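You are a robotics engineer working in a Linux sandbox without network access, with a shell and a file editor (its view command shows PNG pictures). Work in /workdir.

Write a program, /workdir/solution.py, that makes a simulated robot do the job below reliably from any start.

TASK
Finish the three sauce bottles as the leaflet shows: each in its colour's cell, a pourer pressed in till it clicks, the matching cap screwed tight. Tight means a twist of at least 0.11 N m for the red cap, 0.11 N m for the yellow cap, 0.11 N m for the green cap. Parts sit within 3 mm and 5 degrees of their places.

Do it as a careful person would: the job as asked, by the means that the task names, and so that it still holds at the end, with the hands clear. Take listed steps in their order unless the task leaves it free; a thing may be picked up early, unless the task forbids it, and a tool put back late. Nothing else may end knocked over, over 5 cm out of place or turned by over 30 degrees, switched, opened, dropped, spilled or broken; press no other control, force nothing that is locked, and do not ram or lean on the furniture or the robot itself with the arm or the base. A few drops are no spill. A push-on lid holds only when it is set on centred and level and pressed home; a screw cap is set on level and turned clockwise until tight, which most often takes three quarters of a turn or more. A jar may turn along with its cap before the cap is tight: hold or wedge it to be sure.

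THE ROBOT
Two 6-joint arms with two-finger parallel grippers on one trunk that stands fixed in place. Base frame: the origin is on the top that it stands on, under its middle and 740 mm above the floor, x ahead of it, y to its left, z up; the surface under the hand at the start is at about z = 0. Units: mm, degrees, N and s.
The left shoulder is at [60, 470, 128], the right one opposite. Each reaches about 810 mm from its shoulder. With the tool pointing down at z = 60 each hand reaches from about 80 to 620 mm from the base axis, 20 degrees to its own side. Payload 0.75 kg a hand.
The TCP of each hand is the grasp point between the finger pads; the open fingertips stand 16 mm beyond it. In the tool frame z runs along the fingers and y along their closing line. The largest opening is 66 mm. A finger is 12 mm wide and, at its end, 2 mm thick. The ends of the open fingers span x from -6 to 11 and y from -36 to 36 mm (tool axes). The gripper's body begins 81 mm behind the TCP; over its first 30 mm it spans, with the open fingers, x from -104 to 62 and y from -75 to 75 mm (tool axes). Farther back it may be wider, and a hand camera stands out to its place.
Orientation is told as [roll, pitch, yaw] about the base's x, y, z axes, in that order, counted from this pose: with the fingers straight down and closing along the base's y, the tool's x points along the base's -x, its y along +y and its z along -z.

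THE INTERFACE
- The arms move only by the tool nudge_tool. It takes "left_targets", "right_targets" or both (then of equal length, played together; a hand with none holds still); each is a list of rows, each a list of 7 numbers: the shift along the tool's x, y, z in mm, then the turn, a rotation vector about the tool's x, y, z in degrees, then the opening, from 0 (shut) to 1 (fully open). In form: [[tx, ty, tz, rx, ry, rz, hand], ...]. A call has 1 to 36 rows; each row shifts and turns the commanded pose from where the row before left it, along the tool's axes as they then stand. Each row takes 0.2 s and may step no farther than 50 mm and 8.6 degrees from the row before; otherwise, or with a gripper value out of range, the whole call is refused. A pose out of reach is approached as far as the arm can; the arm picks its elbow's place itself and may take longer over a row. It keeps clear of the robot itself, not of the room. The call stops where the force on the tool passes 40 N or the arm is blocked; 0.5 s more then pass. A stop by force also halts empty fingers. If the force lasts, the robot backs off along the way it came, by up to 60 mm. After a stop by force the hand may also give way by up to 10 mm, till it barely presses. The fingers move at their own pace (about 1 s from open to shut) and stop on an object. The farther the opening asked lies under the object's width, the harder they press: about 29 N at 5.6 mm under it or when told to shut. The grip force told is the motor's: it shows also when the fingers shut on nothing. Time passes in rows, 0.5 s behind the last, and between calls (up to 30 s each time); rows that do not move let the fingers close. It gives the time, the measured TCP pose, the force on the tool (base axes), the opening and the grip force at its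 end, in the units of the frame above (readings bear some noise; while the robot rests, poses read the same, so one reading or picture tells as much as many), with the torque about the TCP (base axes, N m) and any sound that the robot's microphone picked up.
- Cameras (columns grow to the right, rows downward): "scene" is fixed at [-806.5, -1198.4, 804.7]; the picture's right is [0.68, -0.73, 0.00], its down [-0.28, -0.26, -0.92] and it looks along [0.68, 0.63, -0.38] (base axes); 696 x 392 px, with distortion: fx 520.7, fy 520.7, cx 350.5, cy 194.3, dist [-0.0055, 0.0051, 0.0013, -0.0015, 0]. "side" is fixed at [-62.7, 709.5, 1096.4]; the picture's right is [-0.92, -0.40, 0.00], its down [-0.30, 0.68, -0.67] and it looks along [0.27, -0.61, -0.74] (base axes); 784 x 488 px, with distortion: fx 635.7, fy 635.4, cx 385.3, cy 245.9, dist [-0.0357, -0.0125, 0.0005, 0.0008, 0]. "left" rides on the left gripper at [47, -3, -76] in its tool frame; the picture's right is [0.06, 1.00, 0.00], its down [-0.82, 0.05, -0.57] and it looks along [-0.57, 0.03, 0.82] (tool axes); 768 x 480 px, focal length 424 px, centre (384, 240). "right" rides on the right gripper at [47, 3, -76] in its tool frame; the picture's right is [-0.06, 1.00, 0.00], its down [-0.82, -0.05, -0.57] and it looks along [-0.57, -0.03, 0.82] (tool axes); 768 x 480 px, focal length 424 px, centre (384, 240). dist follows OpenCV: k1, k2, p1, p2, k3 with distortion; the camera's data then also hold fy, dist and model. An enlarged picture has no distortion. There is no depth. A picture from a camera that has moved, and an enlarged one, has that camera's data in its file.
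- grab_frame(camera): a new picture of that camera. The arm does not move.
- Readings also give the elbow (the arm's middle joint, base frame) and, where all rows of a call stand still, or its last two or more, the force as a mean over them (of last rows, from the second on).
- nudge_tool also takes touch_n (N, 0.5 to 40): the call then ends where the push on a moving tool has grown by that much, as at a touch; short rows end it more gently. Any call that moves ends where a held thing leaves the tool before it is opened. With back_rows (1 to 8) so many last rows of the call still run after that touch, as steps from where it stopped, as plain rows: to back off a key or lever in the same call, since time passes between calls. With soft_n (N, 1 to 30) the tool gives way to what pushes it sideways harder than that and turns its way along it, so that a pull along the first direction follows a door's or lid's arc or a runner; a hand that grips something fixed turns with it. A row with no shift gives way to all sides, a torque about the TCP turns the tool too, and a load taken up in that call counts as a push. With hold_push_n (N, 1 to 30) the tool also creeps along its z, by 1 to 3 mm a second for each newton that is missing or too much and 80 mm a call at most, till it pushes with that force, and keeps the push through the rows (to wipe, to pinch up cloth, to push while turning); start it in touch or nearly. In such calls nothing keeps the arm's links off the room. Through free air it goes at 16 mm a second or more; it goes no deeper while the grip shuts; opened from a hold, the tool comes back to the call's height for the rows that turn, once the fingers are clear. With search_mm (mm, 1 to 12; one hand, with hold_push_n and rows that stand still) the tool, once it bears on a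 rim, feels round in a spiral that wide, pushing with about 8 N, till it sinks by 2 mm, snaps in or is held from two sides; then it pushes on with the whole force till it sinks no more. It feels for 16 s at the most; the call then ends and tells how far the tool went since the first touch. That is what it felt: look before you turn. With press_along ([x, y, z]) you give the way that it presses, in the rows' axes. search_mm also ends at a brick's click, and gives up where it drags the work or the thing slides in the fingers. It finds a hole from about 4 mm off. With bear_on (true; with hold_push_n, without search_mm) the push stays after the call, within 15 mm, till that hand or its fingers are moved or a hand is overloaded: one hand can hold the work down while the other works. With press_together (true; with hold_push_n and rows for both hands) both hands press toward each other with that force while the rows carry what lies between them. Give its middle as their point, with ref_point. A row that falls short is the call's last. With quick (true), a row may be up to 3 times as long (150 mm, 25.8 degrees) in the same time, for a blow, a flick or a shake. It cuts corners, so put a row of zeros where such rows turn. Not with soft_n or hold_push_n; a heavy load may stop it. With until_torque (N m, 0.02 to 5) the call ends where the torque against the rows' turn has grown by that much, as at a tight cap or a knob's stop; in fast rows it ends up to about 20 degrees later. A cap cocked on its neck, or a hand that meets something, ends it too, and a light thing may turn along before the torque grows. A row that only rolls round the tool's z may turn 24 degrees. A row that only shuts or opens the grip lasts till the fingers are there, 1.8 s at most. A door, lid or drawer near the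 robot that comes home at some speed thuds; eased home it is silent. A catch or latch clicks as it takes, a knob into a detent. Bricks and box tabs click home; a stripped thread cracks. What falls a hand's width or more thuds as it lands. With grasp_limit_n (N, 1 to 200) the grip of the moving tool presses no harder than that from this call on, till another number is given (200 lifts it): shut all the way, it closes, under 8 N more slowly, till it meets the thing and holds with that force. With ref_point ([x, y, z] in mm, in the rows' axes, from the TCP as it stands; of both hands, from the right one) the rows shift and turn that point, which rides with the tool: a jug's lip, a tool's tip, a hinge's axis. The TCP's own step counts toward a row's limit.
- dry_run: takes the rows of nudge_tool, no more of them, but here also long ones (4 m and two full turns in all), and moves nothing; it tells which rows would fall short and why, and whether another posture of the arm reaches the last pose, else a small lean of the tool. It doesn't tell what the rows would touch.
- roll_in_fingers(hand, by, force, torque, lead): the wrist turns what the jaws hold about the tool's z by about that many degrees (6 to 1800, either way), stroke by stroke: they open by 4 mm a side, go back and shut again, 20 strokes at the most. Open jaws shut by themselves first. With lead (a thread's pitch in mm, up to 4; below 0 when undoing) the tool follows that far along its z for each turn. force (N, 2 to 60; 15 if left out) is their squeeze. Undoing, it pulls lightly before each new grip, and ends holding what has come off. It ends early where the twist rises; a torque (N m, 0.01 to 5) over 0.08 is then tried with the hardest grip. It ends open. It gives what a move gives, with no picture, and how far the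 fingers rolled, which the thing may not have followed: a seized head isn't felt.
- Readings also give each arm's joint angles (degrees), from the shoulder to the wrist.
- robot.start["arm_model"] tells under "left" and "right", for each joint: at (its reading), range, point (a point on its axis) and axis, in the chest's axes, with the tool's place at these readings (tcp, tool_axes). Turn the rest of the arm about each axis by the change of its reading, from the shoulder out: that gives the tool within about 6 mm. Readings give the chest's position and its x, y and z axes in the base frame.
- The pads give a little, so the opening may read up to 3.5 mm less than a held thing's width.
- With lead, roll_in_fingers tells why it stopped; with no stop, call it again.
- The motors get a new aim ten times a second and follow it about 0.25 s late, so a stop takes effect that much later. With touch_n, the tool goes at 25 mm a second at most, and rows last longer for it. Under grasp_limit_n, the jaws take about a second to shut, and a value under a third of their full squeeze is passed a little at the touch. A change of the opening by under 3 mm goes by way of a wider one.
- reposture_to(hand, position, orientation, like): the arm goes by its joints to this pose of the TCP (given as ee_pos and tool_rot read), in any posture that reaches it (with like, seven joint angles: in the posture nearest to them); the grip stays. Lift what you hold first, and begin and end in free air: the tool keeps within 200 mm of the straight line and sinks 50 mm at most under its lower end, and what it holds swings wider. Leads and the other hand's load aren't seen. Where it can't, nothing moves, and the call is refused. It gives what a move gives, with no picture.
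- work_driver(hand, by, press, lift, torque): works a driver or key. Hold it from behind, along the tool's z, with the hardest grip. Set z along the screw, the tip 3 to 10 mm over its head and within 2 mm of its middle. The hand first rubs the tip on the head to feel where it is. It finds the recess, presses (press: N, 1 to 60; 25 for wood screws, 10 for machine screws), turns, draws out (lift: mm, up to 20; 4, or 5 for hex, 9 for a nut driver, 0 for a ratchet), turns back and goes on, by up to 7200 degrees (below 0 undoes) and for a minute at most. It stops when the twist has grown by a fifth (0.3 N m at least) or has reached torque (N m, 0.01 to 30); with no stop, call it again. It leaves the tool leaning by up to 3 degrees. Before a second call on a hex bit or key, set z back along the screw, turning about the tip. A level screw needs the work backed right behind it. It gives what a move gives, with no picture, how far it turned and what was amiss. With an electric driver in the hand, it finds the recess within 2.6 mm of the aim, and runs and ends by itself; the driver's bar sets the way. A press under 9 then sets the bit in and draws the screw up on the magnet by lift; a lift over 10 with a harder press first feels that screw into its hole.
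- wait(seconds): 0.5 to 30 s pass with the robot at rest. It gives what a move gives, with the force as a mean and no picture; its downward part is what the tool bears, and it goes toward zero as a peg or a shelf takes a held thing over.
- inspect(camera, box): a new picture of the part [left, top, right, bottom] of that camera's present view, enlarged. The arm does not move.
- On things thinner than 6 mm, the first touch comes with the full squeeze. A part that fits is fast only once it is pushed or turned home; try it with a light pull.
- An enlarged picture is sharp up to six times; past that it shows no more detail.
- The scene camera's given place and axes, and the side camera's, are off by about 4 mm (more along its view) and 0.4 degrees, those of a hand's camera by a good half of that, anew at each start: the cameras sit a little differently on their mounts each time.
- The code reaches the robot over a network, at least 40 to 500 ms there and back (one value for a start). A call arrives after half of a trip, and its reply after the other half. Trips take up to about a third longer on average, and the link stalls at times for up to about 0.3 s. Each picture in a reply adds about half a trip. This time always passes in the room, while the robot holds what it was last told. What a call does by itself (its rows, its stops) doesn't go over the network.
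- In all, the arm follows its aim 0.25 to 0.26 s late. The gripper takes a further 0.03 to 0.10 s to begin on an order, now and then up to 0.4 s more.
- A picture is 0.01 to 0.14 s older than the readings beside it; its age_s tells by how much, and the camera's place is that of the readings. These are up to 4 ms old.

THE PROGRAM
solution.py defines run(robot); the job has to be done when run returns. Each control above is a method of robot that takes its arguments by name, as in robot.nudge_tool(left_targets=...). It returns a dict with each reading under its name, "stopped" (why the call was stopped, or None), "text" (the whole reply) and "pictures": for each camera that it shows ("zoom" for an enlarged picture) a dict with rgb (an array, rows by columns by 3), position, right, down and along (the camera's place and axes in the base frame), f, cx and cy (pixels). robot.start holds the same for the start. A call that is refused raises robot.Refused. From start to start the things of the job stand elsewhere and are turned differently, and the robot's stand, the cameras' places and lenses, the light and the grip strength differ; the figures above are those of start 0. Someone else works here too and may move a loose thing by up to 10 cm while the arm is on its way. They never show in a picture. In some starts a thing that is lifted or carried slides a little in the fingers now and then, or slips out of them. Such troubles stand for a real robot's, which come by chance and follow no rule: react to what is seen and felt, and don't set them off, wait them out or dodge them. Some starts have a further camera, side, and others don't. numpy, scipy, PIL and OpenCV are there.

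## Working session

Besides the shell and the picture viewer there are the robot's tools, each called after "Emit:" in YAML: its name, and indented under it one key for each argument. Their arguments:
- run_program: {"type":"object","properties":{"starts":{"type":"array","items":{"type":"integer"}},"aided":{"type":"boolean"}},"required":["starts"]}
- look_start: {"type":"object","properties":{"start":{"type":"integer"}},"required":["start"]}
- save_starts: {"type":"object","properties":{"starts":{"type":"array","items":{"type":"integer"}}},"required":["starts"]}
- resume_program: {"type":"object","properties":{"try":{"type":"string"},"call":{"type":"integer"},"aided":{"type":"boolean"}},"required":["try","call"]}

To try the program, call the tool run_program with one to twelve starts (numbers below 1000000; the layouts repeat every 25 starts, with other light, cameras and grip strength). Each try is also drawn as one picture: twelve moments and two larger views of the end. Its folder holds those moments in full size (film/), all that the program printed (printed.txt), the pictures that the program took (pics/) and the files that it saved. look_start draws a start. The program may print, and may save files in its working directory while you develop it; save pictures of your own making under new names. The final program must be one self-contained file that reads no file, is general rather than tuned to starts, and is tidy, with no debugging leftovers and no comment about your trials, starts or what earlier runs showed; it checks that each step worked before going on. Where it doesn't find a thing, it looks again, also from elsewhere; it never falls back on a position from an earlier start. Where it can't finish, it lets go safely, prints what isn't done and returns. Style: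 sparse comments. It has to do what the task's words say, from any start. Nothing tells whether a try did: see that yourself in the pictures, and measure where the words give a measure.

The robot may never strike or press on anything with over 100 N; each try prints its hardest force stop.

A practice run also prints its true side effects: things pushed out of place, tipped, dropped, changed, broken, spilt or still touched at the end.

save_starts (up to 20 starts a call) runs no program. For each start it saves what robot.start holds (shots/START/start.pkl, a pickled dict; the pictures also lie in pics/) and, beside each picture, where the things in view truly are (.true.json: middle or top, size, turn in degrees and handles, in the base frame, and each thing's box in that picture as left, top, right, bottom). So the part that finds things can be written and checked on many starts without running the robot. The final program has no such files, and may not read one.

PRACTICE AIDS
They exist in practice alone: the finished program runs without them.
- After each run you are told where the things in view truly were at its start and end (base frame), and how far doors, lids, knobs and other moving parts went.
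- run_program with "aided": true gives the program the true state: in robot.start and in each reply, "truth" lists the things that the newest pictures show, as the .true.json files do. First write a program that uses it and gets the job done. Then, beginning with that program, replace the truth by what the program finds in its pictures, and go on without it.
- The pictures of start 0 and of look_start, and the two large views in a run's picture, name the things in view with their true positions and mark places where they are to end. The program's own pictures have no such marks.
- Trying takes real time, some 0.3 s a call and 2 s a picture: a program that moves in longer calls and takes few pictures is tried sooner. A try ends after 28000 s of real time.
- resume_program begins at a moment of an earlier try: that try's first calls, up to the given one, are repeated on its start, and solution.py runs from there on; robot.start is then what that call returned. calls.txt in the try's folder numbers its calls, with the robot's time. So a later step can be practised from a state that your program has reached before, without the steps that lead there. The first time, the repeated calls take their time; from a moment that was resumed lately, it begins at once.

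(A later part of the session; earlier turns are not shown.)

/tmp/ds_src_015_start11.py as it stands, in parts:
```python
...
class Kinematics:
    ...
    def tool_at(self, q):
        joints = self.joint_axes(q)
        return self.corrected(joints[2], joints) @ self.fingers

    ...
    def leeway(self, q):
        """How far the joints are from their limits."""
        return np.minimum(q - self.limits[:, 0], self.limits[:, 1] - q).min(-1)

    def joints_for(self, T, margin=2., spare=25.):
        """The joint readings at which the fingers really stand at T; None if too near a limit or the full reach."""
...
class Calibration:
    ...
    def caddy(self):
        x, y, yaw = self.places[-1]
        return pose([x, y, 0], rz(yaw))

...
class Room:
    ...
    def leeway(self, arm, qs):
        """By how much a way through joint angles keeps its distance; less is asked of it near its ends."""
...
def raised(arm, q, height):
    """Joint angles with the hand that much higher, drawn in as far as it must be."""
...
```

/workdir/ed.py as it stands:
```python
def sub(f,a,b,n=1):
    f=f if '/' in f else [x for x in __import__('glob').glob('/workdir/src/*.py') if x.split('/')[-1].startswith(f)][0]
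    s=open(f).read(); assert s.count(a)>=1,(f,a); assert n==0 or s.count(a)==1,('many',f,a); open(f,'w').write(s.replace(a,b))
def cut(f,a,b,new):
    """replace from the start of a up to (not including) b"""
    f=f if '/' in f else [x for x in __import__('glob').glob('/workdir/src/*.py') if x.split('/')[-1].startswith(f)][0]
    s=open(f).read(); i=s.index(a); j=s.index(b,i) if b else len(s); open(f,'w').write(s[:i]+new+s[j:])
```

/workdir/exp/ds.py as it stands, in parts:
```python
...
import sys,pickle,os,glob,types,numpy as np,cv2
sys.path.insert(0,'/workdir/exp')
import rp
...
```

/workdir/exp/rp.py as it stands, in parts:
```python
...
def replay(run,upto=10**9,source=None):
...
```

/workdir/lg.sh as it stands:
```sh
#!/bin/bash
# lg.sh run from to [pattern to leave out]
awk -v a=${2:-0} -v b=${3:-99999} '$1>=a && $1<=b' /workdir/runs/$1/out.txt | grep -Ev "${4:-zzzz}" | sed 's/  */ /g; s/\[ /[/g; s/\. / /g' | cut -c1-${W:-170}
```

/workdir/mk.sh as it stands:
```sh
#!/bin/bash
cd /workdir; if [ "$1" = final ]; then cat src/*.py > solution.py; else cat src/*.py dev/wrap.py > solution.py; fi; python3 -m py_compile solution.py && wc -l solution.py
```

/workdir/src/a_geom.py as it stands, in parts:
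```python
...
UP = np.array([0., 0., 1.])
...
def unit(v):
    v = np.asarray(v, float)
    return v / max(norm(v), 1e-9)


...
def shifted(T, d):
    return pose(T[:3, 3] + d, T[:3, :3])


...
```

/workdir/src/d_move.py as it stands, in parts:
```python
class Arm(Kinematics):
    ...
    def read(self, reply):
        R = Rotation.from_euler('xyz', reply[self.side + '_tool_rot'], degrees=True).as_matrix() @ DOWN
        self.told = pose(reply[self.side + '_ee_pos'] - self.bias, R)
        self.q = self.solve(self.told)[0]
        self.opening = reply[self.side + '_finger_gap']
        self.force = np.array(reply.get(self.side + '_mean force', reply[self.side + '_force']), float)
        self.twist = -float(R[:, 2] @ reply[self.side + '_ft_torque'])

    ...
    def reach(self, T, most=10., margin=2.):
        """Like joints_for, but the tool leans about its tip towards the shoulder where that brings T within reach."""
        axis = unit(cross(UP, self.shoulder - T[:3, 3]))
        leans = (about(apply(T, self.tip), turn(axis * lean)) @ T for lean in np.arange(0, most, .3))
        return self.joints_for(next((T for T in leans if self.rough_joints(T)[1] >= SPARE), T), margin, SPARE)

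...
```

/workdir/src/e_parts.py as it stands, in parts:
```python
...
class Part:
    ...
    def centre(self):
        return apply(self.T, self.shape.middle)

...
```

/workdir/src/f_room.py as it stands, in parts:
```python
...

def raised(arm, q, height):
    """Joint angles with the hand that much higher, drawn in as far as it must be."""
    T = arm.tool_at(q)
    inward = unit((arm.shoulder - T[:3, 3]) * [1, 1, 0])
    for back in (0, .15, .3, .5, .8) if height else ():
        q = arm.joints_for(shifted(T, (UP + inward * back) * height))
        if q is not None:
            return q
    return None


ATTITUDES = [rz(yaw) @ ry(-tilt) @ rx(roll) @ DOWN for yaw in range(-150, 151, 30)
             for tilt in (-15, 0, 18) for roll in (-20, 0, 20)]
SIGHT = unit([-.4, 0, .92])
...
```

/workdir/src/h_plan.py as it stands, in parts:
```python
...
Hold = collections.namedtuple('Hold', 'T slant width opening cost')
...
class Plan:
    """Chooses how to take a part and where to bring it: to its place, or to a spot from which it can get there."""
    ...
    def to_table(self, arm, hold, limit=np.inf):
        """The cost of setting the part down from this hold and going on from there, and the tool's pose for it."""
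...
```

```bash
cd /workdir && cat src/d_move.py; W=200 ./lg.sh 018_start51 505 530
```

```text
class Arm(Kinematics):
    """Moves one arm. Each joint sticks within a band about its command; load tells where in it, -1 to 1."""

    def __init__(self, side, rig, start):
        super().__init__(side, start)
        self.rig, self.bias, self.grip, self.load = rig, np.zeros(3), 1., np.zeros(6)
        self.held, self.hold, self.width = None, None, 0
        self.read(start)
        self.command = self.told.copy()
        camera = camera_pose(start['pictures'][side])
        self.mount = pose([46.95, 2.7 * self.sign, -75.6], self.told[:3, :3].T @ camera[:3, :3])

    def read(self, reply):
        R = Rotation.from_euler('xyz', reply[self.side + '_tool_rot'], degrees=True).as_matrix() @ DOWN
        self.told = pose(reply[self.side + '_ee_pos'] - self.bias, R)
        self.q = self.solve(self.told)[0]
        self.opening = reply[self.side + '_finger_gap']
        self.force = np.array(reply.get(self.side + '_mean force', reply[self.side + '_force']), float)
        self.twist = -float(R[:, 2] @ reply[self.side + '_ft_torque'])

    @property
    def tool(self):
        return self.corrected(self.told, self.joint_axes(self.q)) @ self.fingers

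    @property
    def aim(self):
        return self.q + wrap(self.solve(self.command)[0] - self.q)

    @property
    def tip(self):
        """In the tool's frame, the foot of what it holds, or else the fingers' ends."""
        return self.hold[:3, 3] if self.held else UP * TIP

    def reach(self, T, most=10., margin=2.):
        """Like joints_for, but the tool leans about its tip towards the shoulder where that brings T within reach."""
        axis = unit(cross(UP, self.shoulder - T[:3, 3]))
        leans = (about(apply(T, self.tip), turn(axis * lean)) @ T for lean in np.arange(0, most, .3))
        return self.joints_for(next((T for T in leans if self.rough_joints(T)[1] >= SPARE), T), margin, SPARE)

    def slack(self, q):
        """Half the width of each joint's band."""
        reach = norm((self.joint_axes(q)[2][:3, 3] - self.shoulder)[:2])
        return np.array([.13, .5 + reach / 750, .4, .1, .2, .07])

    def look(self):
        view = View(self.rig.robot.grab_frame(camera=self.side)['pictures'][self.side], self)
        step = .3 * (self.told[:3, 3] - (view.told @ inv(self.mount))[:3, 3])
        self.bias = self.bias + step
        self.told, self.command = shifted(self.told, -step), shifted(self.command, -step)
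        self.q = self.solve(self.told)[0]
        return view

    def send(self, aims, grip=None, rest=0, **options):
        """Leads the command through poses, one row each unless the step is too long."""
        self.grip = self.grip if grip is None else float(np.clip(grip / FULL_OPEN, 0, 1))
        path = [self.command]
        for aim in aims:
            first, d = path[-1], gap(path[-1], aim)
            n = int(max(norm(d[:3]) // 48, norm(d[3:]) // 8.4)) + 1
            path += [moved(first, d * (k + 1) / n) for k in range(n)]
        path += path[-1:] * rest
        while True:
            steps = [inv(a) @ b for a, b in zip(path[:36], path[1:37])]
            rows = [[*D[:3, 3].tolist(), *turn_of(D[:3, :3]).tolist(), self.grip] for D in steps]
            reply = self.rig.call('nudge_tool', **{self.side + '_targets': rows}, **options)
            path = path[len(rows):]
            short = reply['stopped'] or 'out of reach' in reply['text']
            self.command = self.told.copy() if short else path[0]
            if short:
                self.load[:] = 0
            if self.held and not self.grip and self.opening < self.held.shape.width - 5:
                self.held.lose(self.tool[:3, 3])
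                self.held = None
                raise Trouble('it slipped out of the fingers')
            if short or len(path) == 1:
                return reply

    def relax(self, under=0.):
        """Takes the command back to where the arm is, or a little under that, so that it stops pressing."""
        self.send([shifted(self.told, -UP * under)], rest=1)
        self.load[:] = 0

    def roll(self, by, step, lead=0., **options):
        """Turns the wrist, advancing by lead for each full turn."""
        turns = np.linspace(0, by, int(abs(by) / step) + 2)[1:]
        return self.send([self.command @ pose(UP * lead * a / 360, rz(a)) for a in turns], **options)

    def play(self, aims, **options):
        """Leads the command through joint angles."""
        slack, last = self.slack(aims[-1]), self.aim
        for aim in aims:
            self.load, last = np.clip(self.load + (aim - last) / slack, -1, 1), aim
        return self.send([self.joint_axes(aim)[2] for aim in aims], **options)

    def follow(self, qs, **options):
        """Goes through joint angles, a row each, taking up the slack where a joint turns back."""
        middle = self.aim - self.q - self.load * self.slack(self.q)
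        load, last, aims = self.load, self.q, []
        for q in qs:
            slack = self.slack(q)
            load, last = np.clip(load + 3 * (q - last) / slack, -1, 1), q
            aims.append(q + middle + load * slack)
        return self.play(aims, **options)

    def swing_to(self, qs, step=40., **options):
        """Goes through free air, straight in joint space to each of qs."""
        lag = self.load * self.slack(self.q)
        if abs(self.aim - self.q - lag).max() > 1.6:
            self.command = self.joint_axes(self.q + lag)[2]
        path = [self.q]
        for q in qs:
            first = path[-1]
            tips = [self.joint_axes(first + (q - first) * t)[2] for t in np.linspace(0, 1, 7)]
            n = int(sum(max(norm(d[:3]) / step, norm(d[3:]) / 7.5) for d in map(gap, tips, tips[1:]))) + 1
            path += [first + (q - first) * (k + 1) / n for k in range(n)]
        return self.follow(path[1:], **options)

    def line(self, T, step=10., **options):
        """Goes straight to T, or as far as the arm reaches."""
        first = self.tool
        d = gap(first, T)
        n = int(max(norm(d[:3]) / step, norm(d[3:]) / 6)) + 1
        qs = [self.reach(moved(first, d * (k + 1) / n), margin=1) for k in range(n)]
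        qs = np.array([q for q in qs if q is not None] or [self.q])
        qs[:, 1] = np.clip(qs[:, 1], *sorted([self.q[1], qs[-1, 1]]))
        return self.follow(qs, **options)

    def keep_to(self, point, tries):
        """Brings the hand's reading back to a point; left to itself the arm creeps off by some millimetres."""
        for _ in range(tries):
            miss = point - self.told[:3, 3]
            if norm(miss) > 1.8:
                self.line(shifted(self.tool, miss), 3, rest=1)

    def settle(self, T, across, along=1.5, way=-UP):
        """Repeats a short run-up to T, with every joint turning one way, till the tip is about that near its place."""
        goal = self.reach(T, margin=1)
        if goal is None:
            raise Trouble('out of reach')
        T = self.tool_at(goal)
        for k, ease in enumerate([1, 1, 1, 1.2, 1.4, 1.6, 1.8, 2.1, 2.5, 3]):
            miss = (apply(T, self.tip) - apply(self.tool, self.tip)) / ease
            if norm(cross(miss, way)) < across and abs(miss @ way) < along and norm(gap(self.tool, T)[3:]) < 1.2 * ease:
                return
            joints, slack = self.joint_axes(goal), self.slack(goal)
            rate = np.linalg.solve(self.jacobian(joints, joints[2][:3, 3]), np.r_[way, 0, 0, 0])
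            sense = np.where(rate < -.01, -1., 1.)
            sense[1] = 1
            end = self.aim + (goal - self.q) * (1 if k < 2 else .7) + (sense - self.load) * slack
            back = sense * np.maximum(2.4 * slack + .3, np.minimum(6 * abs(rate), 2))
            self.play([end - back * share for share in (1, 1, .6, .3, .12, .03, 0)])
        raise Trouble('the hand does not come to rest where it should')


 505 1144 best cap ('0.88', array([-0.4, 0.1, 0.1, 3.3, -21.1, 0 ]), 'T[369.3 -50.8 15.9] z[-11 99 -0.]')
 506 1147  l 6 [358.1 25.5 108 ] g 65.5 F [6 -11.3 -1.7] tz -0.14 q6 -53.7
 507 1147 hollow 507 0.00 T[365.4 -16.1 15.7] z[11 -99 0.]
 507 1147 < examine [v501 v503 v505 v507] 
 507 1147 < choose [left hold(slant 60 w 31 [-15 0 18.4]) T[366.8 -28.7 24.2] z[6 -50 -86.]] cpu 5
 507 1147 > take left gcap[367 -33 16.] t90 hold(slant 60 w 31 [-15 0 18.4]) T[366.8 -28.7 24.2] z[6 -50 -86.] [v501 v503 v505 v507]
 508 1154  l 8 [361.1 11.5 65.3] g 46.7 F [2 -3.4 4.9] tz -0.18 q6 -45.9
 509 1154 fit cap 5 share 0.83 last 0.76 [-0.2 0.2 0.5 -1 0 -0.2]
 510 1157  l 7 [360 6.6 49 ] g 46.7 F [-9.5 10.9 2.6] tz -0.11 q6 -48.3
 511 1159  l 7 [359.1 4.7 49.4] g 46.7 F [-8.9 12.2 1 ] tz 0.05 q6 -48.1
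 511 1159 settle 2 [-0 -1.2 -0.1 -0.1 0 0.1]
 512 1162  l 8 [361.7 -14 16.8] g 46.7 F [-8.8 12.1 2.2] tz -0.14 q6 -48.4
 513 1163  l 3 [362.3 -15.5 17.2] g 29.8 F [-2.1 4.2 2.4] tz -0.11 q6 -48.4
 513 1163 > lift left
 514 1166 truth green cap [361.0, -25.0, 46.0] 7.0 90
 514 1166  l 7 [361.9 -13.3 46.6] g 29.8 F [-0.9 0 -8.6] tz 0.11 q6 -45.7
 515 1166 hold T[-15.1 0.1 19 ] z[87 -0 -50.] share 0.67 [0.1 0.1 0 -0.1 0.1 -0.1]
 515 1166 < lift v515 
 515 1166 > set_down left 
 515 1166 ! set_down TROUBLE no clear way
 515 1166 ! advance TROUBLE no clear way
 515 1166 > free_hands gcap[367 -33 16.] t91
 516 1168  l 2 [362.7 -13.5 48.1] g 29.8 F [0.1 -0.1 2.8] tz -0.11 q6 -45.1
 517 1171 truth green cap [361.0, -24.0, 80.0] 8.0 89
 517 1171  l 9 [363.2 -12.9 80.2] g 29.8 F [-0.7 -0.3 -8.4] tz 0.09 q6 -42.3
 517 1171 > set_down left 
 517 1171 ! set_down TROUBLE no clear way
 517 1171 ! free_hands TROUBLE no clear way
 517 1171 > free_hands gcap[367 -33 16.] t91
 518 1176  l 2 [364 -12.8 83.6] g 29.8 F [-7.5 9.2 -0.6] tz 0.03 q6 -41.6
 519 1178 truth green cap [363.0, -25.0, 114.0] 10.0 89
 519 1178  l 9 [366.5 -12.7 114.7] g 29.8 F [-0.4 0.6 -8.2] tz 0.04 q6 -38.8
 519 1178 > set_down left 
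 519 1178 ! set_down TROUBLE no clear way
 519 1178 ! free_hands TROUBLE no clear way
 519 1178 > free_hands gcap[367 -33 16.] t91
 520 1184 truth green cap [364.0, -24.0, 117.0] 10.0 88
 520 1184  l 2 [367.8 -12 118 ] g 29.8 F [-5.7 7.6 -0.2] tz -0.05 q6 -38.2
 521 1186 truth green cap [365.0, -25.0, 147.0] 12.0 88
 521 1186  l 9 [369.2 -12.9 148.5] g 29.8 F [-0.5 -0.1 -6.2] tz 0.06 q6 -35.8
 521 1186 > set_down left 
 522 1196 truth green cap [277.0, 263.0, 53.0] 151.0 13
 522 1196  l 26 [288.4 271.8 66.8] g 29.8 F [2.3 -1.7 5 ] tz -0.16 q6 22.7
 523 1196 hold T[-15 0.1 19 ] z[86 -0 -50.] share 0.64 [0.1 0 -0.1 0 0.1 -0.1]
 524 1199 truth green cap [278.0, 266.0, 26.0] 151.0 13
 524 1199  l 5 [289.6 274.5 40.5] g 29.8 F [-1 0.3 3.2] tz -0.03 q6 22.3
 525 1201 truth green cap [280.0, 267.0, 20.0] 150.0 13
 525 1201  l 7 [291.2 275.6 34.5] g 29.8 F [2.5 -0.8 10.2] tz -0.04 q6 21.4
 525 1201 > let_go left
 526 1202  l 2 [290.6 274.6 34.7] g 29.8 F [-7.7 5.3 -0.4] tz -0.09 q6 21.4
 527 1204 truth green cap [286.0, 266.0, 18.0] 151.0 0
 527 1204  l 2 [290.8 273.6 35 ] g 45.6 F [-3.2 2.2 -1.4] tz 0.03 q6 21.6
 528 1206  l 7 [319.7 273.7 60.9] g 45.6 F [-12.7 6 2.3] tz 0.07 q6 22.3
 528 1206 > advance gcap[295 261 18.] t0
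 528 1206 < choose [left hold(slant 0 w 31 [0 0 22.7]) T[295.2 260.7 22.7] z[0 0 -100.]] 
 528 1206 > examine left gcap[295 261 18.] t0
 529 1208  l 9 [310.5 255.8 120.7] g 65.7 F [11.6 -6.2 -1.3] tz -0.03 q6 79.2
```

```bash
cd /workdir && cat exp/rp.py; cat src/c_arm.py; ls runs/018_start51 | grep -v '^z'; cat exp/pl.py | head -40
```

```text
"""replay a recorded run with its own solution.py; replay(run, upto) -> module, job, views by call number"""
import sys,glob,pickle,types,os,tempfile
import numpy as np,cv2
class Stop(BaseException): pass
def replay(run,upto=10**9,source=None):
    d=f'/workdir/runs/{run}'; R=pickle.load(open(d+'/replies.pkl','rb'))
    files=sorted(f for f in glob.glob(d+'/pics/*.png'))
    start=[f for f in files if os.path.basename(f).startswith('000_')]; files=[f for f in files if f not in start]
    class Rob:
        class Refused(Exception): pass
        def __init__(s): s.start=R[0][2]; s.k=0; s.p=0
        def __getattr__(s,name):
            def f(**kw):
                s.k+=1
                if s.k>upto or s.k>=len(R): raise Stop
                n,_,r=R[s.k]
                if n!=name: print('diverged at',s.k); raise Stop
                for c,p in r['pictures'].items(): p['rgb']=cv2.imread(files[s.p])[...,::-1].copy(); s.p+=1
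                return r
            return f
    M=types.ModuleType('M'); exec(compile(open(source or d+'/solution.py').read(),'SOL','exec'),M.__dict__)
    os.makedirs('/tmp/rp',exist_ok=True); os.chdir('/tmp/rp'); views={}; look=M.Arm.look
    def keep(self):
        v=look(self); views[v.n]=v; return v
    M.Arm.look=keep
    try: M.run(Rob())
    except Stop: pass
    os.chdir('/workdir')
    return M,M._D.job,views
if __name__=='__main__':
    M,job,views=replay(sys.argv[1])
    out={n:dict(T=v.T,tool=v.tool,f=v.f,centre=v.centre,opening=v.opening,rgb=v.rgb,labels=v.labels,over_caddy=v.over_caddy) for n,v in views.items()}
    pickle.dump((out,job.room.caddy),open('/tmp/views_%s.pkl'%sys.argv[1],'wb'))
# ---------------------------------------------------------------- the arms

UPPER, FOREARM, WRIST = np.array([60., 0, 300]), 300., 199.7
FLANGE = np.array([[0, 0, 1.], [0, 1, 0], [-1, 0, 0]])
FULL_REACH, SPARE, FULL_OPEN, TIP = norm(UPPER) + FOREARM, 12., 66., 15.7
# Spread of an arm's errors: joint zeros, tool offset, base offset, sag of shoulder, elbow and wrist.
ERROR_SPREAD = np.array([1, 1, 1, 3, 2, 2, 4, 3, 4, .5, .5, 2, 3, 3, 2, .3, .3, .3, .4, .4, .5])


class Kinematics:
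    """The joints of one arm and the errors of its readings."""

    def __init__(self, side, start):
        self.side, self.sign = side, -1 if side == 'left' else 1
        model = start['arm_model'][side]
        self.shoulder = np.array(model['point'][1], float) + np.round(start['chest position'])
        self.signs = np.array([self.sign, 1, 1, self.sign, 1, self.sign])
        limits = np.sort(np.delete(model['range'], 2, 0) * self.signs[:, None], axis=1)
        self.limits = np.clip(limits, np.c_[[-120, -180, 14, -115, 12, -180]], np.c_[[120, 180, 162, 115, 180, 180]])
        self.errors = np.zeros(len(ERROR_SPREAD))
        self.fingers = np.eye(4)

    def joint_axes(self, q):
        """A point on each joint's axis, its direction, and the pose of the tool."""
        waist = rz(q[0])
        upper = waist @ ry(q[1])
        elbow = self.shoulder + upper @ UPPER
        fore = upper @ ry(q[2] - 90)
        wrist = elbow + fore[:, 0] * FOREARM
        rolled = fore @ rx(q[3])
        hand = rolled @ ry(q[4]) @ rx(q[5])
        points = np.array([self.shoulder, self.shoulder, elbow, wrist, wrist, wrist])
        axes = np.array([UP, waist[:, 1], waist[:, 1], fore[:, 0], rolled[:, 1], hand[:, 0]])
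        return points, axes, pose(wrist + hand[:, 0] * WRIST, hand @ FLANGE)

    def solve(self, T):
        """Joint angles for poses as the readings tell them, and how much reach is left over."""
        d = T[..., :3, 3] - T[..., :3, 2] * WRIST - self.shoulder
        reach, upper, lean = np.linalg.norm(d, axis=-1), norm(UPPER), np.arctan2(UPPER[0], UPPER[2])
        span = np.clip(reach, 50, FULL_REACH - .01)
        waist = np.arctan2(d[..., 1], d[..., 0])
        shoulder = (np.arccos(d[..., 2] / reach) - lean
                    - np.arccos((upper ** 2 + span ** 2 - FOREARM ** 2) / (2 * upper * span)))
        elbow = np.pi + lean - np.arccos((upper ** 2 + FOREARM ** 2 - span ** 2) / (2 * upper * FOREARM))
        c, s, cp, sp = np.cos(waist), np.sin(waist), np.sin(shoulder + elbow), -np.cos(shoulder + elbow)
        fore = np.stack([c * cp, s * cp, -sp, -s, c, 0 * c, c * sp, s * sp, cp], -1).reshape(*c.shape, 3, 3)
        M = fore @ T[..., :3, :3] @ FLANGE.T
        wrist = (np.arctan2(M[..., 1, 0], -M[..., 2, 0]), np.arccos(np.clip(M[..., 0, 0], -1, 1)),
                 np.arctan2(M[..., 0, 1], M[..., 0, 2]))
        return np.stack([waist, shoulder, elbow, *wrist], -1) / RAD, FULL_REACH - reach

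    def levers(self, joints):
        """How far gravity reaches out from shoulder, elbow and wrist, relative to a usual posture."""
        points, axes, T = joints
        d = T[:3, 3] - points[[1, 2, 4]]
        return (d[:, 0] * axes[[1, 2, 4], 1] - d[:, 1] * axes[[1, 2, 4], 0]) / [300, 300, 200] - [1.5, .9, 0]

    def corrected(self, told, joints):
        """Where the hand really is when the readings give the pose told."""
        e, (points, axes, _) = self.errors, joints
        offsets = e[:6].copy()
        offsets[[1, 2, 4]] += e[18:] * self.levers(joints)
        T = told @ pose(e[6:9], turn(e[9:12]))
        for j in range(5, -1, -1):
            T = about(points[j], turn(axes[j] * offsets[j])) @ T
        return shifted(about(self.shoulder, turn(e[15:18])) @ T, e[12:15])

    def jacobian(self, joints, point):
        points, axes, _ = joints
        return np.c_[np.cross(axes, point - points) * RAD, axes].T

    def error_slopes(self, joints, point):
        J, T = self.jacobian(joints, point), joints[2]
        return np.c_[J, carry(T[:3, 3], point) @ np.kron(np.eye(2), T[:3, :3]), carry(self.shoulder, point),
                     J[:, [1, 2, 4]] * self.levers(joints)]

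    def tool_at(self, q):
        joints = self.joint_axes(q)
        return self.corrected(joints[2], joints) @ self.fingers

    def rough_joints(self, T):
        """Like solve, for true poses of the fingers; the sag is left out."""
        e = self.errors
        base = shifted(about(self.shoulder, turn(e[15:18])), e[12:15])
        q, spare = self.solve(inv(base) @ T @ inv(pose(e[6:9], turn(e[9:12])) @ self.fingers))
        return q - e[:6], spare

    def leeway(self, q):
        """How far the joints are from their limits."""
        return np.minimum(q - self.limits[:, 0], self.limits[:, 1] - q).min(-1)

    def joints_for(self, T, margin=2., spare=25.):
        """The joint readings at which the fingers really stand at T; None if too near a limit or the full reach."""
        q, left = self.rough_joints(T)
        if left < spare:
            return None
        q[[1, 2, 4]] -= self.errors[18:] * self.levers(self.joint_axes(q))
        return q if self.leeway(q) > margin else None


class Calibration:
    """Estimates both arms' errors and the caddy's pose from all sightings of the caddy."""
    FLOOR = np.diag([.25, .25, .25, .06, .06, .06]) ** 2

    def __init__(self, arms):
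        self.arms, self.sightings, self.places, self.guesses = arms, [], [], []

    @property
    def caddy(self):
        x, y, yaw = self.places[-1]
        return pose([x, y, 0], rz(yaw))

    def new_place(self, T, doubt=500.):
        """From now on the caddy stands within about doubt of T."""
        if self.places and (not self.sightings or self.sightings[-1][-1] < len(self.places) - 1):
            self.places.pop()
            doubt = max(doubt, self.guesses.pop()[1][0])
        self.places.append(np.array([T[0, 3], T[1, 3], heading(T[:3, 0])]))
        self.guesses.append((self.places[-1], np.array([doubt, doubt, doubt / 2])))

    def doubt(self, arm, joints, caddy):
        """The covariance of where an arm's camera will see the caddy."""
        n, i = len(ERROR_SPREAD), self.arms.index(arm)
        A = np.zeros((6, len(self.covariance)))
        A[:, i * n:i * n + n] = arm.error_slopes(joints, caddy[:3, 3] + UP * CADDY_TOP)
        A[[0, 1, 5], [-3, -2, -1]] = -1
        return A @ self.covariance @ A.T

    def gain(self, arm, q):
        """How much a sighting at these joint angles would tell."""
        return np.linalg.slogdet(self.doubt(arm, arm.joint_axes(q), self.caddy) + 4 * self.FLOOR)[1]

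    def weigh(self, view, fit, anywhere=False):
        """How surprising a sighting is, and the camera's likeliest pose in the caddy's frame."""
        caddy = on_table(view.T @ inv(fit['camera'])) if anywhere else self.caddy
        top, axes, expected = pose(UP * CADDY_TOP), np.kron(np.eye(2), caddy[:3, :3]), inv(caddy) @ view.T
        r = gap(top, expected @ inv(fit['camera']) @ top)
        doubt = axes.T @ self.doubt(view.arm, view.joints, caddy) @ axes + 16 * self.FLOOR
        doubt += anywhere * np.diag([400, 400, 0, 0, 0, 100])
        pull = np.linalg.solve(np.eye(6) + fit['info'] @ doubt, fit['info'] @ r)
        return r @ pull, top @ inv(moved(top, doubt @ pull)) @ expected

    def add(self, view, fit):
        info = fit['info'] @ np.linalg.inv(np.eye(6) + self.FLOOR @ fit['info'])
        self.sightings.append((view.arm, view.told, view.joints, fit['camera'], (info + info.T) / 2,
                               len(self.places) - 1))
        for _ in range(3 if len(self.sightings) < 20 else 1):
            self.step()

    def step(self):
        n = len(ERROR_SPREAD)
        guesses, doubts = zip(*self.guesses)
        H = np.diag(1 / np.r_[ERROR_SPREAD, ERROR_SPREAD, np.ravel(doubts)] ** 2)
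        b = -H @ np.r_[self.arms[0].errors, self.arms[1].errors, np.ravel(self.places) - np.ravel(guesses)]
        top = pose([0, 0, CADDY_TOP])
        for arm, told, joints, camera, info, k in self.sightings:
            x, y, yaw = self.places[k]
            caddy = pose([x, y, 0], rz(yaw)) @ top
            seen = arm.corrected(told @ inv(arm.mount), joints) @ arm.mount @ inv(camera) @ top
            local = np.kron(np.eye(2), rz(-yaw))
            r = local @ gap(seen, caddy)
            A = np.zeros((6, len(b)))
            i = self.arms.index(arm) * n
            A[:, i:i + n] = local @ arm.error_slopes(joints, caddy[:3, 3])
            A[:, 2 * n + 3 * k:2 * n + 3 * k + 3] = -local[:, [0, 1, 5]]
            w = info / (1 + r @ info @ r / 40) if len(self.sightings) > 14 else info
            H += A.T @ w @ A
            b += A.T @ w @ r
        self.covariance = np.linalg.inv(H)
        x = self.covariance @ b
        for i, arm in enumerate(self.arms):
            arm.errors = arm.errors + x[i * n:i * n + n]
        self.places = [p + x[2 * n + 3 * k:2 * n + 3 * k + 3] for k, p in enumerate(self.places)]


calls.txt
film
film.png
out.txt
pics
printed.txt
replies.pkl
solution.py
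"""pl.py seed mode [layouts]: offline planner. mode 0 real layouts, 1 parts strewn near the caddy"""
from ld import *
import time,sim
seed,mode=int(sys.argv[1]),int(sys.argv[2])
def build(s):
    rng=np.random.default_rng(seed*100+s)
    rob=sim.fake(M,s); arms=[M.Arm(k,None,rob.start) for k in('left','right')]
    room=M.Room(); tr=things(s)
    shape=M.block(M.TABLE_LOW,M.TABLE_HIGH,[3.]).shape[:2]
    room.seen=np.ones(shape,bool); room.cloth=np.full(shape,200.)
    for t in tr:
        n=t['name']; c=np.array(t['centre'])
        if 'caddy' in n: room.caddy=M.pose(c*[1,1,0],M.rz(t['yaw']))
        elif 'board' in n: room.boards.append((M.pose(c*[1,1,0],M.rz(t['yaw'])),(t['size'][0]/2,t['size'][1]/2,10)))
        elif 'leaflet' in n: R=M.rz(t['yaw']+90); room.leaflet=M.pose(c*[1,1,0]-R[:,0]*96,R)
    if room.leaflet is None: room.leaflet=M.pose([504,0,0])
    for t in tr:
        n=t['name']; c=np.array(t['centre'])
        if mode==0 and any(w in n for w in('bottle','cap','pourer')) and 'board' not in n:
            p=[p for p in room.parts if p.loose is None and p.shape.name in n and (p.colour==M.PALE or M.COLOURS[p.colour] in n)][0]
            R=M.rz(t['yaw'])
            for k in range(50):
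                if t['tilt']>10: R=M.rz(t['yaw']+180*rng.integers(2) if k<6 and t['tilt']==90 and p.shape is M.BOTTLE else rng.uniform(0,360))@M.ry(t['tilt'])@M.rz(45*(c[2]==28 and p.shape is M.BOTTLE))
                p.loose=M.pose(c-R@p.shape.middle,R)
                if room.distance(M.apply(p.loose,p.shape.points)+[0,0,10],[p]).min()>(-6 if k<6 else -1): break
    if mode:
        for p in room.parts:
            lie=rng.random()<.5; reach=rng.choice([25,60,200])
            while True:
                R=M.rz(rng.uniform(0,360))@M.ry(lie*(rng.choice([69,109]) if p.shape is M.POURER else 90))
                T=M.pose([rng.uniform(150,520),rng.uniform(-400,400),-(p.shape.points@R[2]).min()],R); P=M.apply(T,np.r_[p.shape.points,(p.shape.points+np.roll(p.shape.points,16,0))/2])
                d=room.distance(P*[1,1,0]+[0,0,5],[p]).min(); dc=M.solid_distance(P,[(room.caddy@M.pose(M.UP*23),(116,44,23))]).min()
                if d>(1 if lie else 10) and dc<reach and P[:,0].min()>130: break
            p.loose=T
    return arms,room
def gapto(room,p): return room.distance(M.apply(p.T,p.shape.points),[p]).min()
if __name__=='__main__':
  for s in ([int(a) for a in sys.argv[3:]] or range(25)):
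    arms,room=build(s); out=[]; t0=time.time(); job=M.Job.__new__(M.Job); job.arms,job.room=arms,room
    for p in room.parts:
```

```bash
cd /workdir && cat > exp/nw.py <<'E'
import sys; sys.path.insert(0,'/workdir/exp')
import rp, numpy as np, pickle
M,job,views=rp.replay('018_start51',515)
arm=job.arms[0]; part=arm.held; room=job.room
print(arm.q, arm.tool[:3,3], part)
plan=M.Plan(job.arms,part)
tool=plan.to_table(arm, M.Hold(arm.hold,0,arm.width,arm.width+part.shape.opening-part.shape.width,0))[1]
goal=arm.reach(M.shifted(tool,M.UP*30)); print(tool, goal)
for first,last in ((0, 0), (0, 50), (50, 0), (50, 50), (110, 0), (0, 110), (110, 110), (180, 60),(60, 180), (180, 180), (260, 260)):
    v=[M.raised(arm,arm.q,first),M.raised(arm,goal,last),goal]
    print(first,last,[None if q is None else q.round() for q in v], room.leeway(arm,[arm.q]+[q for q in v if q is not None]))
print([(str(p),p.T is not None and p.centre.round()) for p in room.parts], room.caddy[:3,3])
E
time OMP_NUM_THREADS=1 python3 exp/nw.py 2>&1 | tail -40
```

```text
pourer of the green cell: it is not before the fingers
pourer of the green cell: it is not where it was
cap of the green cell: no clear way
[-52.8  33.7  80.  -21.4  45.1  45.8] [366.3 -27.8  54.9] cap of the green cell
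[[ -0.7  -0.   -0.7 297.4]
 [  0.    1.   -0.  259.9]
 [  0.7  -0.   -0.7  27.8]
 [  0.    0.    0.    1. ]] [-28.6  26.3  99.  -18.   99.9 -23.2]
0 0 [None, None, array([-29.,  26.,  99., -18., 100., -23.])] -58.40455455181246
0 50 [None, array([-29.,  21.,  96., -18., 107., -26.]), array([-29.,  26.,  99., -18., 100., -23.])] -56.10120363723553
50 0 [array([-53.,  30.,  76., -18.,  52.,  42.]), None, array([-29.,  26.,  99., -18., 100., -23.])] -57.44471770485501
50 50 [array([-53.,  30.,  76., -18.,  52.,  42.]), array([-29.,  21.,  96., -18., 107., -26.]), array([-29.,  26.,  99., -18., 100., -23.])] -58.06300260837676
110 0 [array([-53.,  28.,  68., -16.,  62.,  37.]), None, array([-29.,  26.,  99., -18., 100., -23.])] -50.2573501677837
0 110 [None, array([-29.,  17.,  90., -20., 116., -30.]), array([-29.,  26.,  99., -18., 100., -23.])] -54.81057008382146
110 110 [array([-53.,  28.,  68., -16.,  62.,  37.]), array([-29.,  17.,  90., -20., 116., -30.]), array([-29.,  26.,  99., -18., 100., -23.])] -52.00790524219732
180 60 [array([-53.,  28.,  54., -14.,  75.,  33.]), array([-29.,  21.,  95., -19., 109., -27.]), array([-29.,  26.,  99., -18., 100., -23.])] -46.84799357729025
60 180 [array([-53.,  30.,  75., -18.,  54.,  41.]), None, array([-29.,  26.,  99., -18., 100., -23.])] -57.394254495752136
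180 180 [array([-53.,  28.,  54., -14.,  75.,  33.]), None, array([-29.,  26.,  99., -18., 100., -23.])] -45.64967117313005
260 260 [array([-52.,  23.,  48., -13.,  86.,  30.]), None, array([-29.,  26.,  99., -18., 100., -23.])] -43.21477952303051
[('cap of the red cell', array([347., 124., 128.])), ('cap of the yellow cell', array([270., 130., 128.])), ('cap of the green cell', array([367., -33.,  16.])), ('bottle of the red cell', array([347., 124.,  69.])), ('bottle of the yellow cell', array([271., 130.,  69.])), ('bottle of the green cell', array([195., 134.,  68.])), ('pourer of the red cell', array([347., 125., 127.])), ('pourer of the yellow cell', array([271., 130., 127.])), ('pourer of the green cell', array([195., 133., 128.]))] [270.5 129.5   0. ]
real	2m42.308s
user	2m40.649s
sys	0m1.573s
```

```bash
cd /workdir && cp -r src /tmp/src_bak5 && python3 - <<'E'
import sys; sys.path.insert(0,'/workdir')
from ed import *
cut('f','def raised(arm, q, height):','ATTITUDES =','''def raised(arm, q, height):
    """Joint angles with the hand that much higher, drawn in or else tilted as far as it must be."""
    T = arm.tool_at(q)
    inward = unit((arm.shoulder - T[:3, 3]) * [1, 1, 0])
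    for margin in (2, -30) if height else ():
        for back in (0, .15, .3, .5, .8):
            q = arm.joints_for(shifted(T, (UP + inward * back) * height), margin)
            if q is not None:
                return np.clip(q, *(arm.limits + [2, -2]).T)
    return None


''')
E
sed -n '/^def raised/,/^ATT/p' src/f_room.py
cat >> exp/nw.py <<'E'
src=open('/workdir/src/f_room.py').read(); exec(src[src.index('def raised'):src.index('ATTITUDES =')],M.__dict__)
for first,last in ((0, 0), (0, 50), (50, 0), (50, 50), (110, 0), (0, 110), (110, 110), (180, 60),(60, 180), (180, 180), (260, 260)):
    v=[M.raised(arm,arm.q,first),M.raised(arm,goal,last),goal]
    print(first,last,[None if q is None else q.round() for q in v], room.leeway(arm,[arm.q]+[q for q in v if q is not None]))
E
time OMP_NUM_THREADS=1 python3 exp/nw.py 2>&1 | tail -11
```

```text
def raised(arm, q, height):
    """Joint angles with the hand that much higher, drawn in or else tilted as far as it must be."""
    T = arm.tool_at(q)
    inward = unit((arm.shoulder - T[:3, 3]) * [1, 1, 0])
    for margin in (2, -30) if height else ():
        for back in (0, .15, .3, .5, .8):
            q = arm.joints_for(shifted(T, (UP + inward * back) * height), margin)
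            if q is not None:
                return np.clip(q, *(arm.limits + [2, -2]).T)
    return None


ATTITUDES = [rz(yaw) @ ry(-tilt) @ rx(roll) @ DOWN for yaw in range(-150, 151, 30)
0 0 [None, None, array([-29.,  26.,  99., -18., 100., -23.])] -58.40455455181246
0 50 [None, array([-29.,  21.,  96., -18., 107., -26.]), array([-29.,  26.,  99., -18., 100., -23.])] -56.10120363723553
50 0 [array([-53.,  30.,  76., -18.,  52.,  42.]), None, array([-29.,  26.,  99., -18., 100., -23.])] -57.44471770485501
50 50 [array([-53.,  30.,  76., -18.,  52.,  42.]), array([-29.,  21.,  96., -18., 107., -26.]), array([-29.,  26.,  99., -18., 100., -23.])] -58.06300260837676
110 0 [array([-53.,  28.,  68., -16.,  62.,  37.]), None, array([-29.,  26.,  99., -18., 100., -23.])] -50.2573501677837
0 110 [None, array([-29.,  17.,  90., -20., 116., -30.]), array([-29.,  26.,  99., -18., 100., -23.])] -54.81057008382146
110 110 [array([-53.,  28.,  68., -16.,  62.,  37.]), array([-29.,  17.,  90., -20., 116., -30.]), array([-29.,  26.,  99., -18., 100., -23.])] -52.00790524219732
180 60 [array([-53.,  28.,  54., -14.,  75.,  33.]), array([-29.,  21.,  95., -19., 109., -27.]), array([-29.,  26.,  99., -18., 100., -23.])] -46.84799357729025
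60 180 [array([-53.,  30.,  75., -18.,  54.,  41.]), array([-29.,  14.,  81., -22., 124., -36.]), array([-29.,  26.,  99., -18., 100., -23.])] -42.36483958184961
180 180 [array([-53.,  28.,  54., -14.,  75.,  33.]), array([-29.,  14.,  81., -22., 124., -36.]), array([-29.,  26.,  99., -18., 100., -23.])] 3.2271271188351207
260 260 [array([-52.,  23.,  48., -13.,  86.,  30.]), array([-28.,  15.,  64., -29., 124., -46.]), array([-29.,  26.,  99., -18., 100., -23.])] 3.2271271188351207
real	2m49.380s
user	2m47.967s
sys	0m1.603s
```

```bash
cd /workdir && W=170 ./lg.sh 018_start52 136 172
```

```text
 136 266  l 15 [396.8 86.9 71.2] g 59.9 F [4.3 -2.7 4.7] tz 0.02 q6 90.3
 137 268  l 3 [395.9 87.8 68.2] g 41.5 F [-2.2 2.5 3.9] tz 0.01 q6 89.9
 137 268 > lift left
 138 271 truth yellow sauce bottle [394.0, 90.0, 120.0] -40.0 0
 138 271  l 12 [396.5 88.5 122.4] g 41.5 F [-1.1 1.6 -10.6] tz -0.02 q6 92.3
 139 271 hold T[-16 0.1 60.5] z[29 -0 -96.] share 0.55 [-0.4 0.1 -6.3 0 -1.6 -0.4]
 139 271 < lift v139 
 139 271 > enter left T[226.5 -96.8 74.8] z[-6 -28 -96.]
 139 271 > line_up left T[226.5 -96.8 74.8] z[-6 -28 -96.]
 140 271 hold T[-16.4 0.2 60.4] z[29 -0 -96.] share 0.60 [-0.4 0.1 -0 0 -0.2 -0.3]
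 141 276 truth yellow sauce bottle [249.0, -121.0, 163.0] -12.0 10
 141 276  l 8 [246.4 -125.4 167.2] g 41.5 F [-4.9 17.2 -5.4] tz -0.06 q6 146.5
 142 276 hold T[-16.7 0.2 60.4] z[29 -0 -96.] share 0.56 [-0.3 0 0 0 -0.1 -0 ]
 142 276 caddy left local [1.1 -0.4 0.4 -0 0 -0.2]
 142 276 < sight_place T[227.2 -99.1 12.7] z[0 0 100.] 
 143 281 truth yellow sauce bottle [304.0, -134.0, 130.0] -11.0 15
 143 281  l 3 [299.5 -138.1 132.7] g 41.5 F [-9.3 18.1 -5.2] tz -0.02 q6 140.1
 144 281 hold T[-17 -0 60.4] z[29 -0 -96.] share 0.51 [-0.3 -0.2 0 0.2 -0.2 -0.2]
 144 281 caddy left local [0.9 -0.2 0.6 -0.2 -0.2 -0.2]
 144 281 < sight_place T[227.1 -99 12.9] z[-0 0 100.] 
 145 284 truth yellow sauce bottle [226.0, -97.0, 125.0] -13.0 2
 145 284  l 7 [225.1 -102.2 129.8] g 41.5 F [-6.9 26.2 -8.2] tz -0.01 q6 147.4
 146 286 truth yellow sauce bottle [223.0, -97.0, 108.0] -13.0 3
 146 286  l 7 [221.7 -101.1 112.2] g 41.5 F [2 -6.7 3.4] tz 0.02 q6 146.4
 147 288  l 7 [224.2 -101.7 111.9] g 41.5 F [-4.6 10.7 -3.9] tz -0.03 q6 146.1
 147 288 settle 2 [-0.2 -0.2 -0.9 0.3 0.1 -0.2]
 148 288 truth yellow sauce bottle [225.0, -96.0, 106.0] -13.0 2
 148 288 hold T[-17 0.1 60.6] z[29 -0 -96.] share 0.54 [0 0.1 0.2 -0.1 0.2 0.2]
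 148 288 < line_up T[227.3 -97.3 75.9] z[-6 -29 -96.] cpu 7
 149 291 truth yellow sauce bottle [227.0, -97.0, 99.0] -13.0 3
 149 291  l 10 [225.2 -101.3 103.3] g 41.5 F [3.5 -11.8 14.7] tz 0.06 q6 146.0
 149 291 < lower 31.82 
 150 293  l 5 [225.1 -101.7 103.3] g 41.5 F [3.3 -3.6 19.6] tz -0.03 q6 145.9
 150 293 < lower 31.68 
 151 294  l 2 [225.3 -101.7 103.3] g 41.5 F [-3.6 14.5 -7.5] tz 0.0 q6 146.0
 152 296 truth yellow sauce bottle [224.0, -100.0, 125.0] -13.0 2
 152 296  l 6 [223.5 -104.4 129.7] g 41.5 F [-7.3 26.6 -9.6] tz 0.0 q6 147.1
 152 296 > line_up left T[227.3 -97.3 75.9] z[-6 -29 -96.]
 153 296 hold T[-17.9 0.3 60 ] z[31 -0 -95.] share 0.54 [-1 0.2 -0.6 -0.1 -0.9 -0.1]
 154 300 truth yellow sauce bottle [248.0, -123.0, 168.0] -13.0 11
 154 300  l 8 [245.5 -127.6 172.5] g 41.5 F [-8.8 26.8 -9.8] tz -0.06 q6 145.4
 155 300 hold T[-17.5 0.1 60.8] z[30 -0 -95.] share 0.55 [0.4 -0.3 0.8 0.2 0.5 -0.1]
 155 300 caddy left local [0.7 -0.3 0.3 0.1 0 -0.1]
 155 300 < sight_place T[226.8 -99 12.6] z[0 -0 100.] 
 156 305 truth yellow sauce bottle [292.0, -136.0, 130.0] -13.0 14
 156 305  l 6 [288.2 -139.9 132.8] g 41.5 F [-7.2 17.7 -5 ] tz 0.01 q6 140.0
 157 305 hold T[-17.5 -0.1 60.8] z[30 0 -95.] share 0.55 [0 -0.2 0 0.1 0 0.1]
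 157 305 caddy left local [0.7 0 0.5 -0.1 -0.1 -0.2]
 157 305 < sight_place T[226.8 -98.8 12.8] z[-0 0 100.] 
 158 308 truth yellow sauce bottle [227.0, -97.0, 127.0] -13.0 2
 158 308  l 7 [226.3 -101.7 131.6] g 41.5 F [-7.4 26.1 -9 ] tz -0.02 q6 146.4
 159 310 truth yellow sauce bottle [224.0, -97.0, 110.0] -13.0 2
 159 310  l 7 [222.5 -101.8 114.5] g 41.5 F [-0.5 1 -0.2] tz 0.03 q6 146.4
 160 312  l 7 [223.4 -101.5 114.3] g 41.5 F [-0.8 0.4 2.1] tz 0.0 q6 146.3
 161 314 truth yellow sauce bottle [226.0, -96.0, 108.0] -13.0 2
 161 314  l 7 [224.5 -101 112.9] g 41.5 F [1.5 -6 3.3] tz 0.01 q6 146.3
 162 316  l 7 [224.1 -101.3 110.8] g 41.5 F [-5.5 15.9 -4.7] tz 0.02 q6 146.3
 163 318  l 7 [223.8 -102.1 114.6] g 41.5 F [-2.3 7.5 -2.4] tz -0.04 q6 146.5
 163 318 settle 5 [-0.4 -0.5 1 -0 0 0.1]
 164 318 hold T[-18.3 0.3 59.9] z[31 -0 -95.] share 0.59 [-0.9 0.4 -0.9 -0.2 -0.8 -0.1]
 165 321  l 7 [223.4 -101.9 114.1] g 41.5 F [-0.4 -1.8 2 ] tz 0.03 q6 145.9
 165 321 settle 1 [-0.5 -0.1 1 -0.1 -0.2 -0 ]
 166 321 hold T[-18.6 0.3 59.8] z[31 -0 -95.] share 0.58 [-0.2 0 -0.1 -0.1 -0.2 0.2]
 166 321 < line_up T[227 -97.5 75.4] z[-7 -31 -95.] cpu 7
 167 324 truth yellow sauce bottle [226.0, -97.0, 99.0] -13.0 3
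 167 324  l 11 [224.6 -100.8 103.1] g 41.5 F [2.6 -9.2 16.6] tz 0.02 q6 145.5
 167 324 < lower 32.36 
 168 326  l 6 [224.3 -101.7 103.1] g 41.5 F [1.6 1.1 16.9] tz 0.01 q6 145.5
 168 326 < lower 32.19 
 169 327  l 2 [224.4 -102 103.2] g 41.5 F [-3.4 15.1 -6.5] tz -0.03 q6 145.6
 170 329 truth yellow sauce bottle [224.0, -99.0, 127.0] -13.0 2
 170 329  l 5 [223.3 -103.8 131.4] g 41.5 F [-7.7 26.3 -8.6] tz 0.02 q6 146.7
 170 329 ! enter TROUBLE it does not go in
 170 329 ! advance TROUBLE it does not go in
 170 329 > free_hands ybottle[396 87 66.] t0
 171 330 truth yellow sauce bottle [223.0, -100.0, 131.0] -13.0 2
 171 330  l 2 [222.3 -105.3 135.1] g 41.5 F [-5 18.7 -9.4] tz -0.01 q6 146.9
 172 332 truth yellow sauce bottle [225.0, -102.0, 165.0] -13.0 2
 172 332  l 9 [224.8 -107.6 169.8] g 41.5 F [-7.3 27.1 -11.6] tz 0.0 q6 148.7
 172 332 > set_down left 
```

```bash
cd /workdir && ./mk.sh
```

```text
2184 solution.py
```

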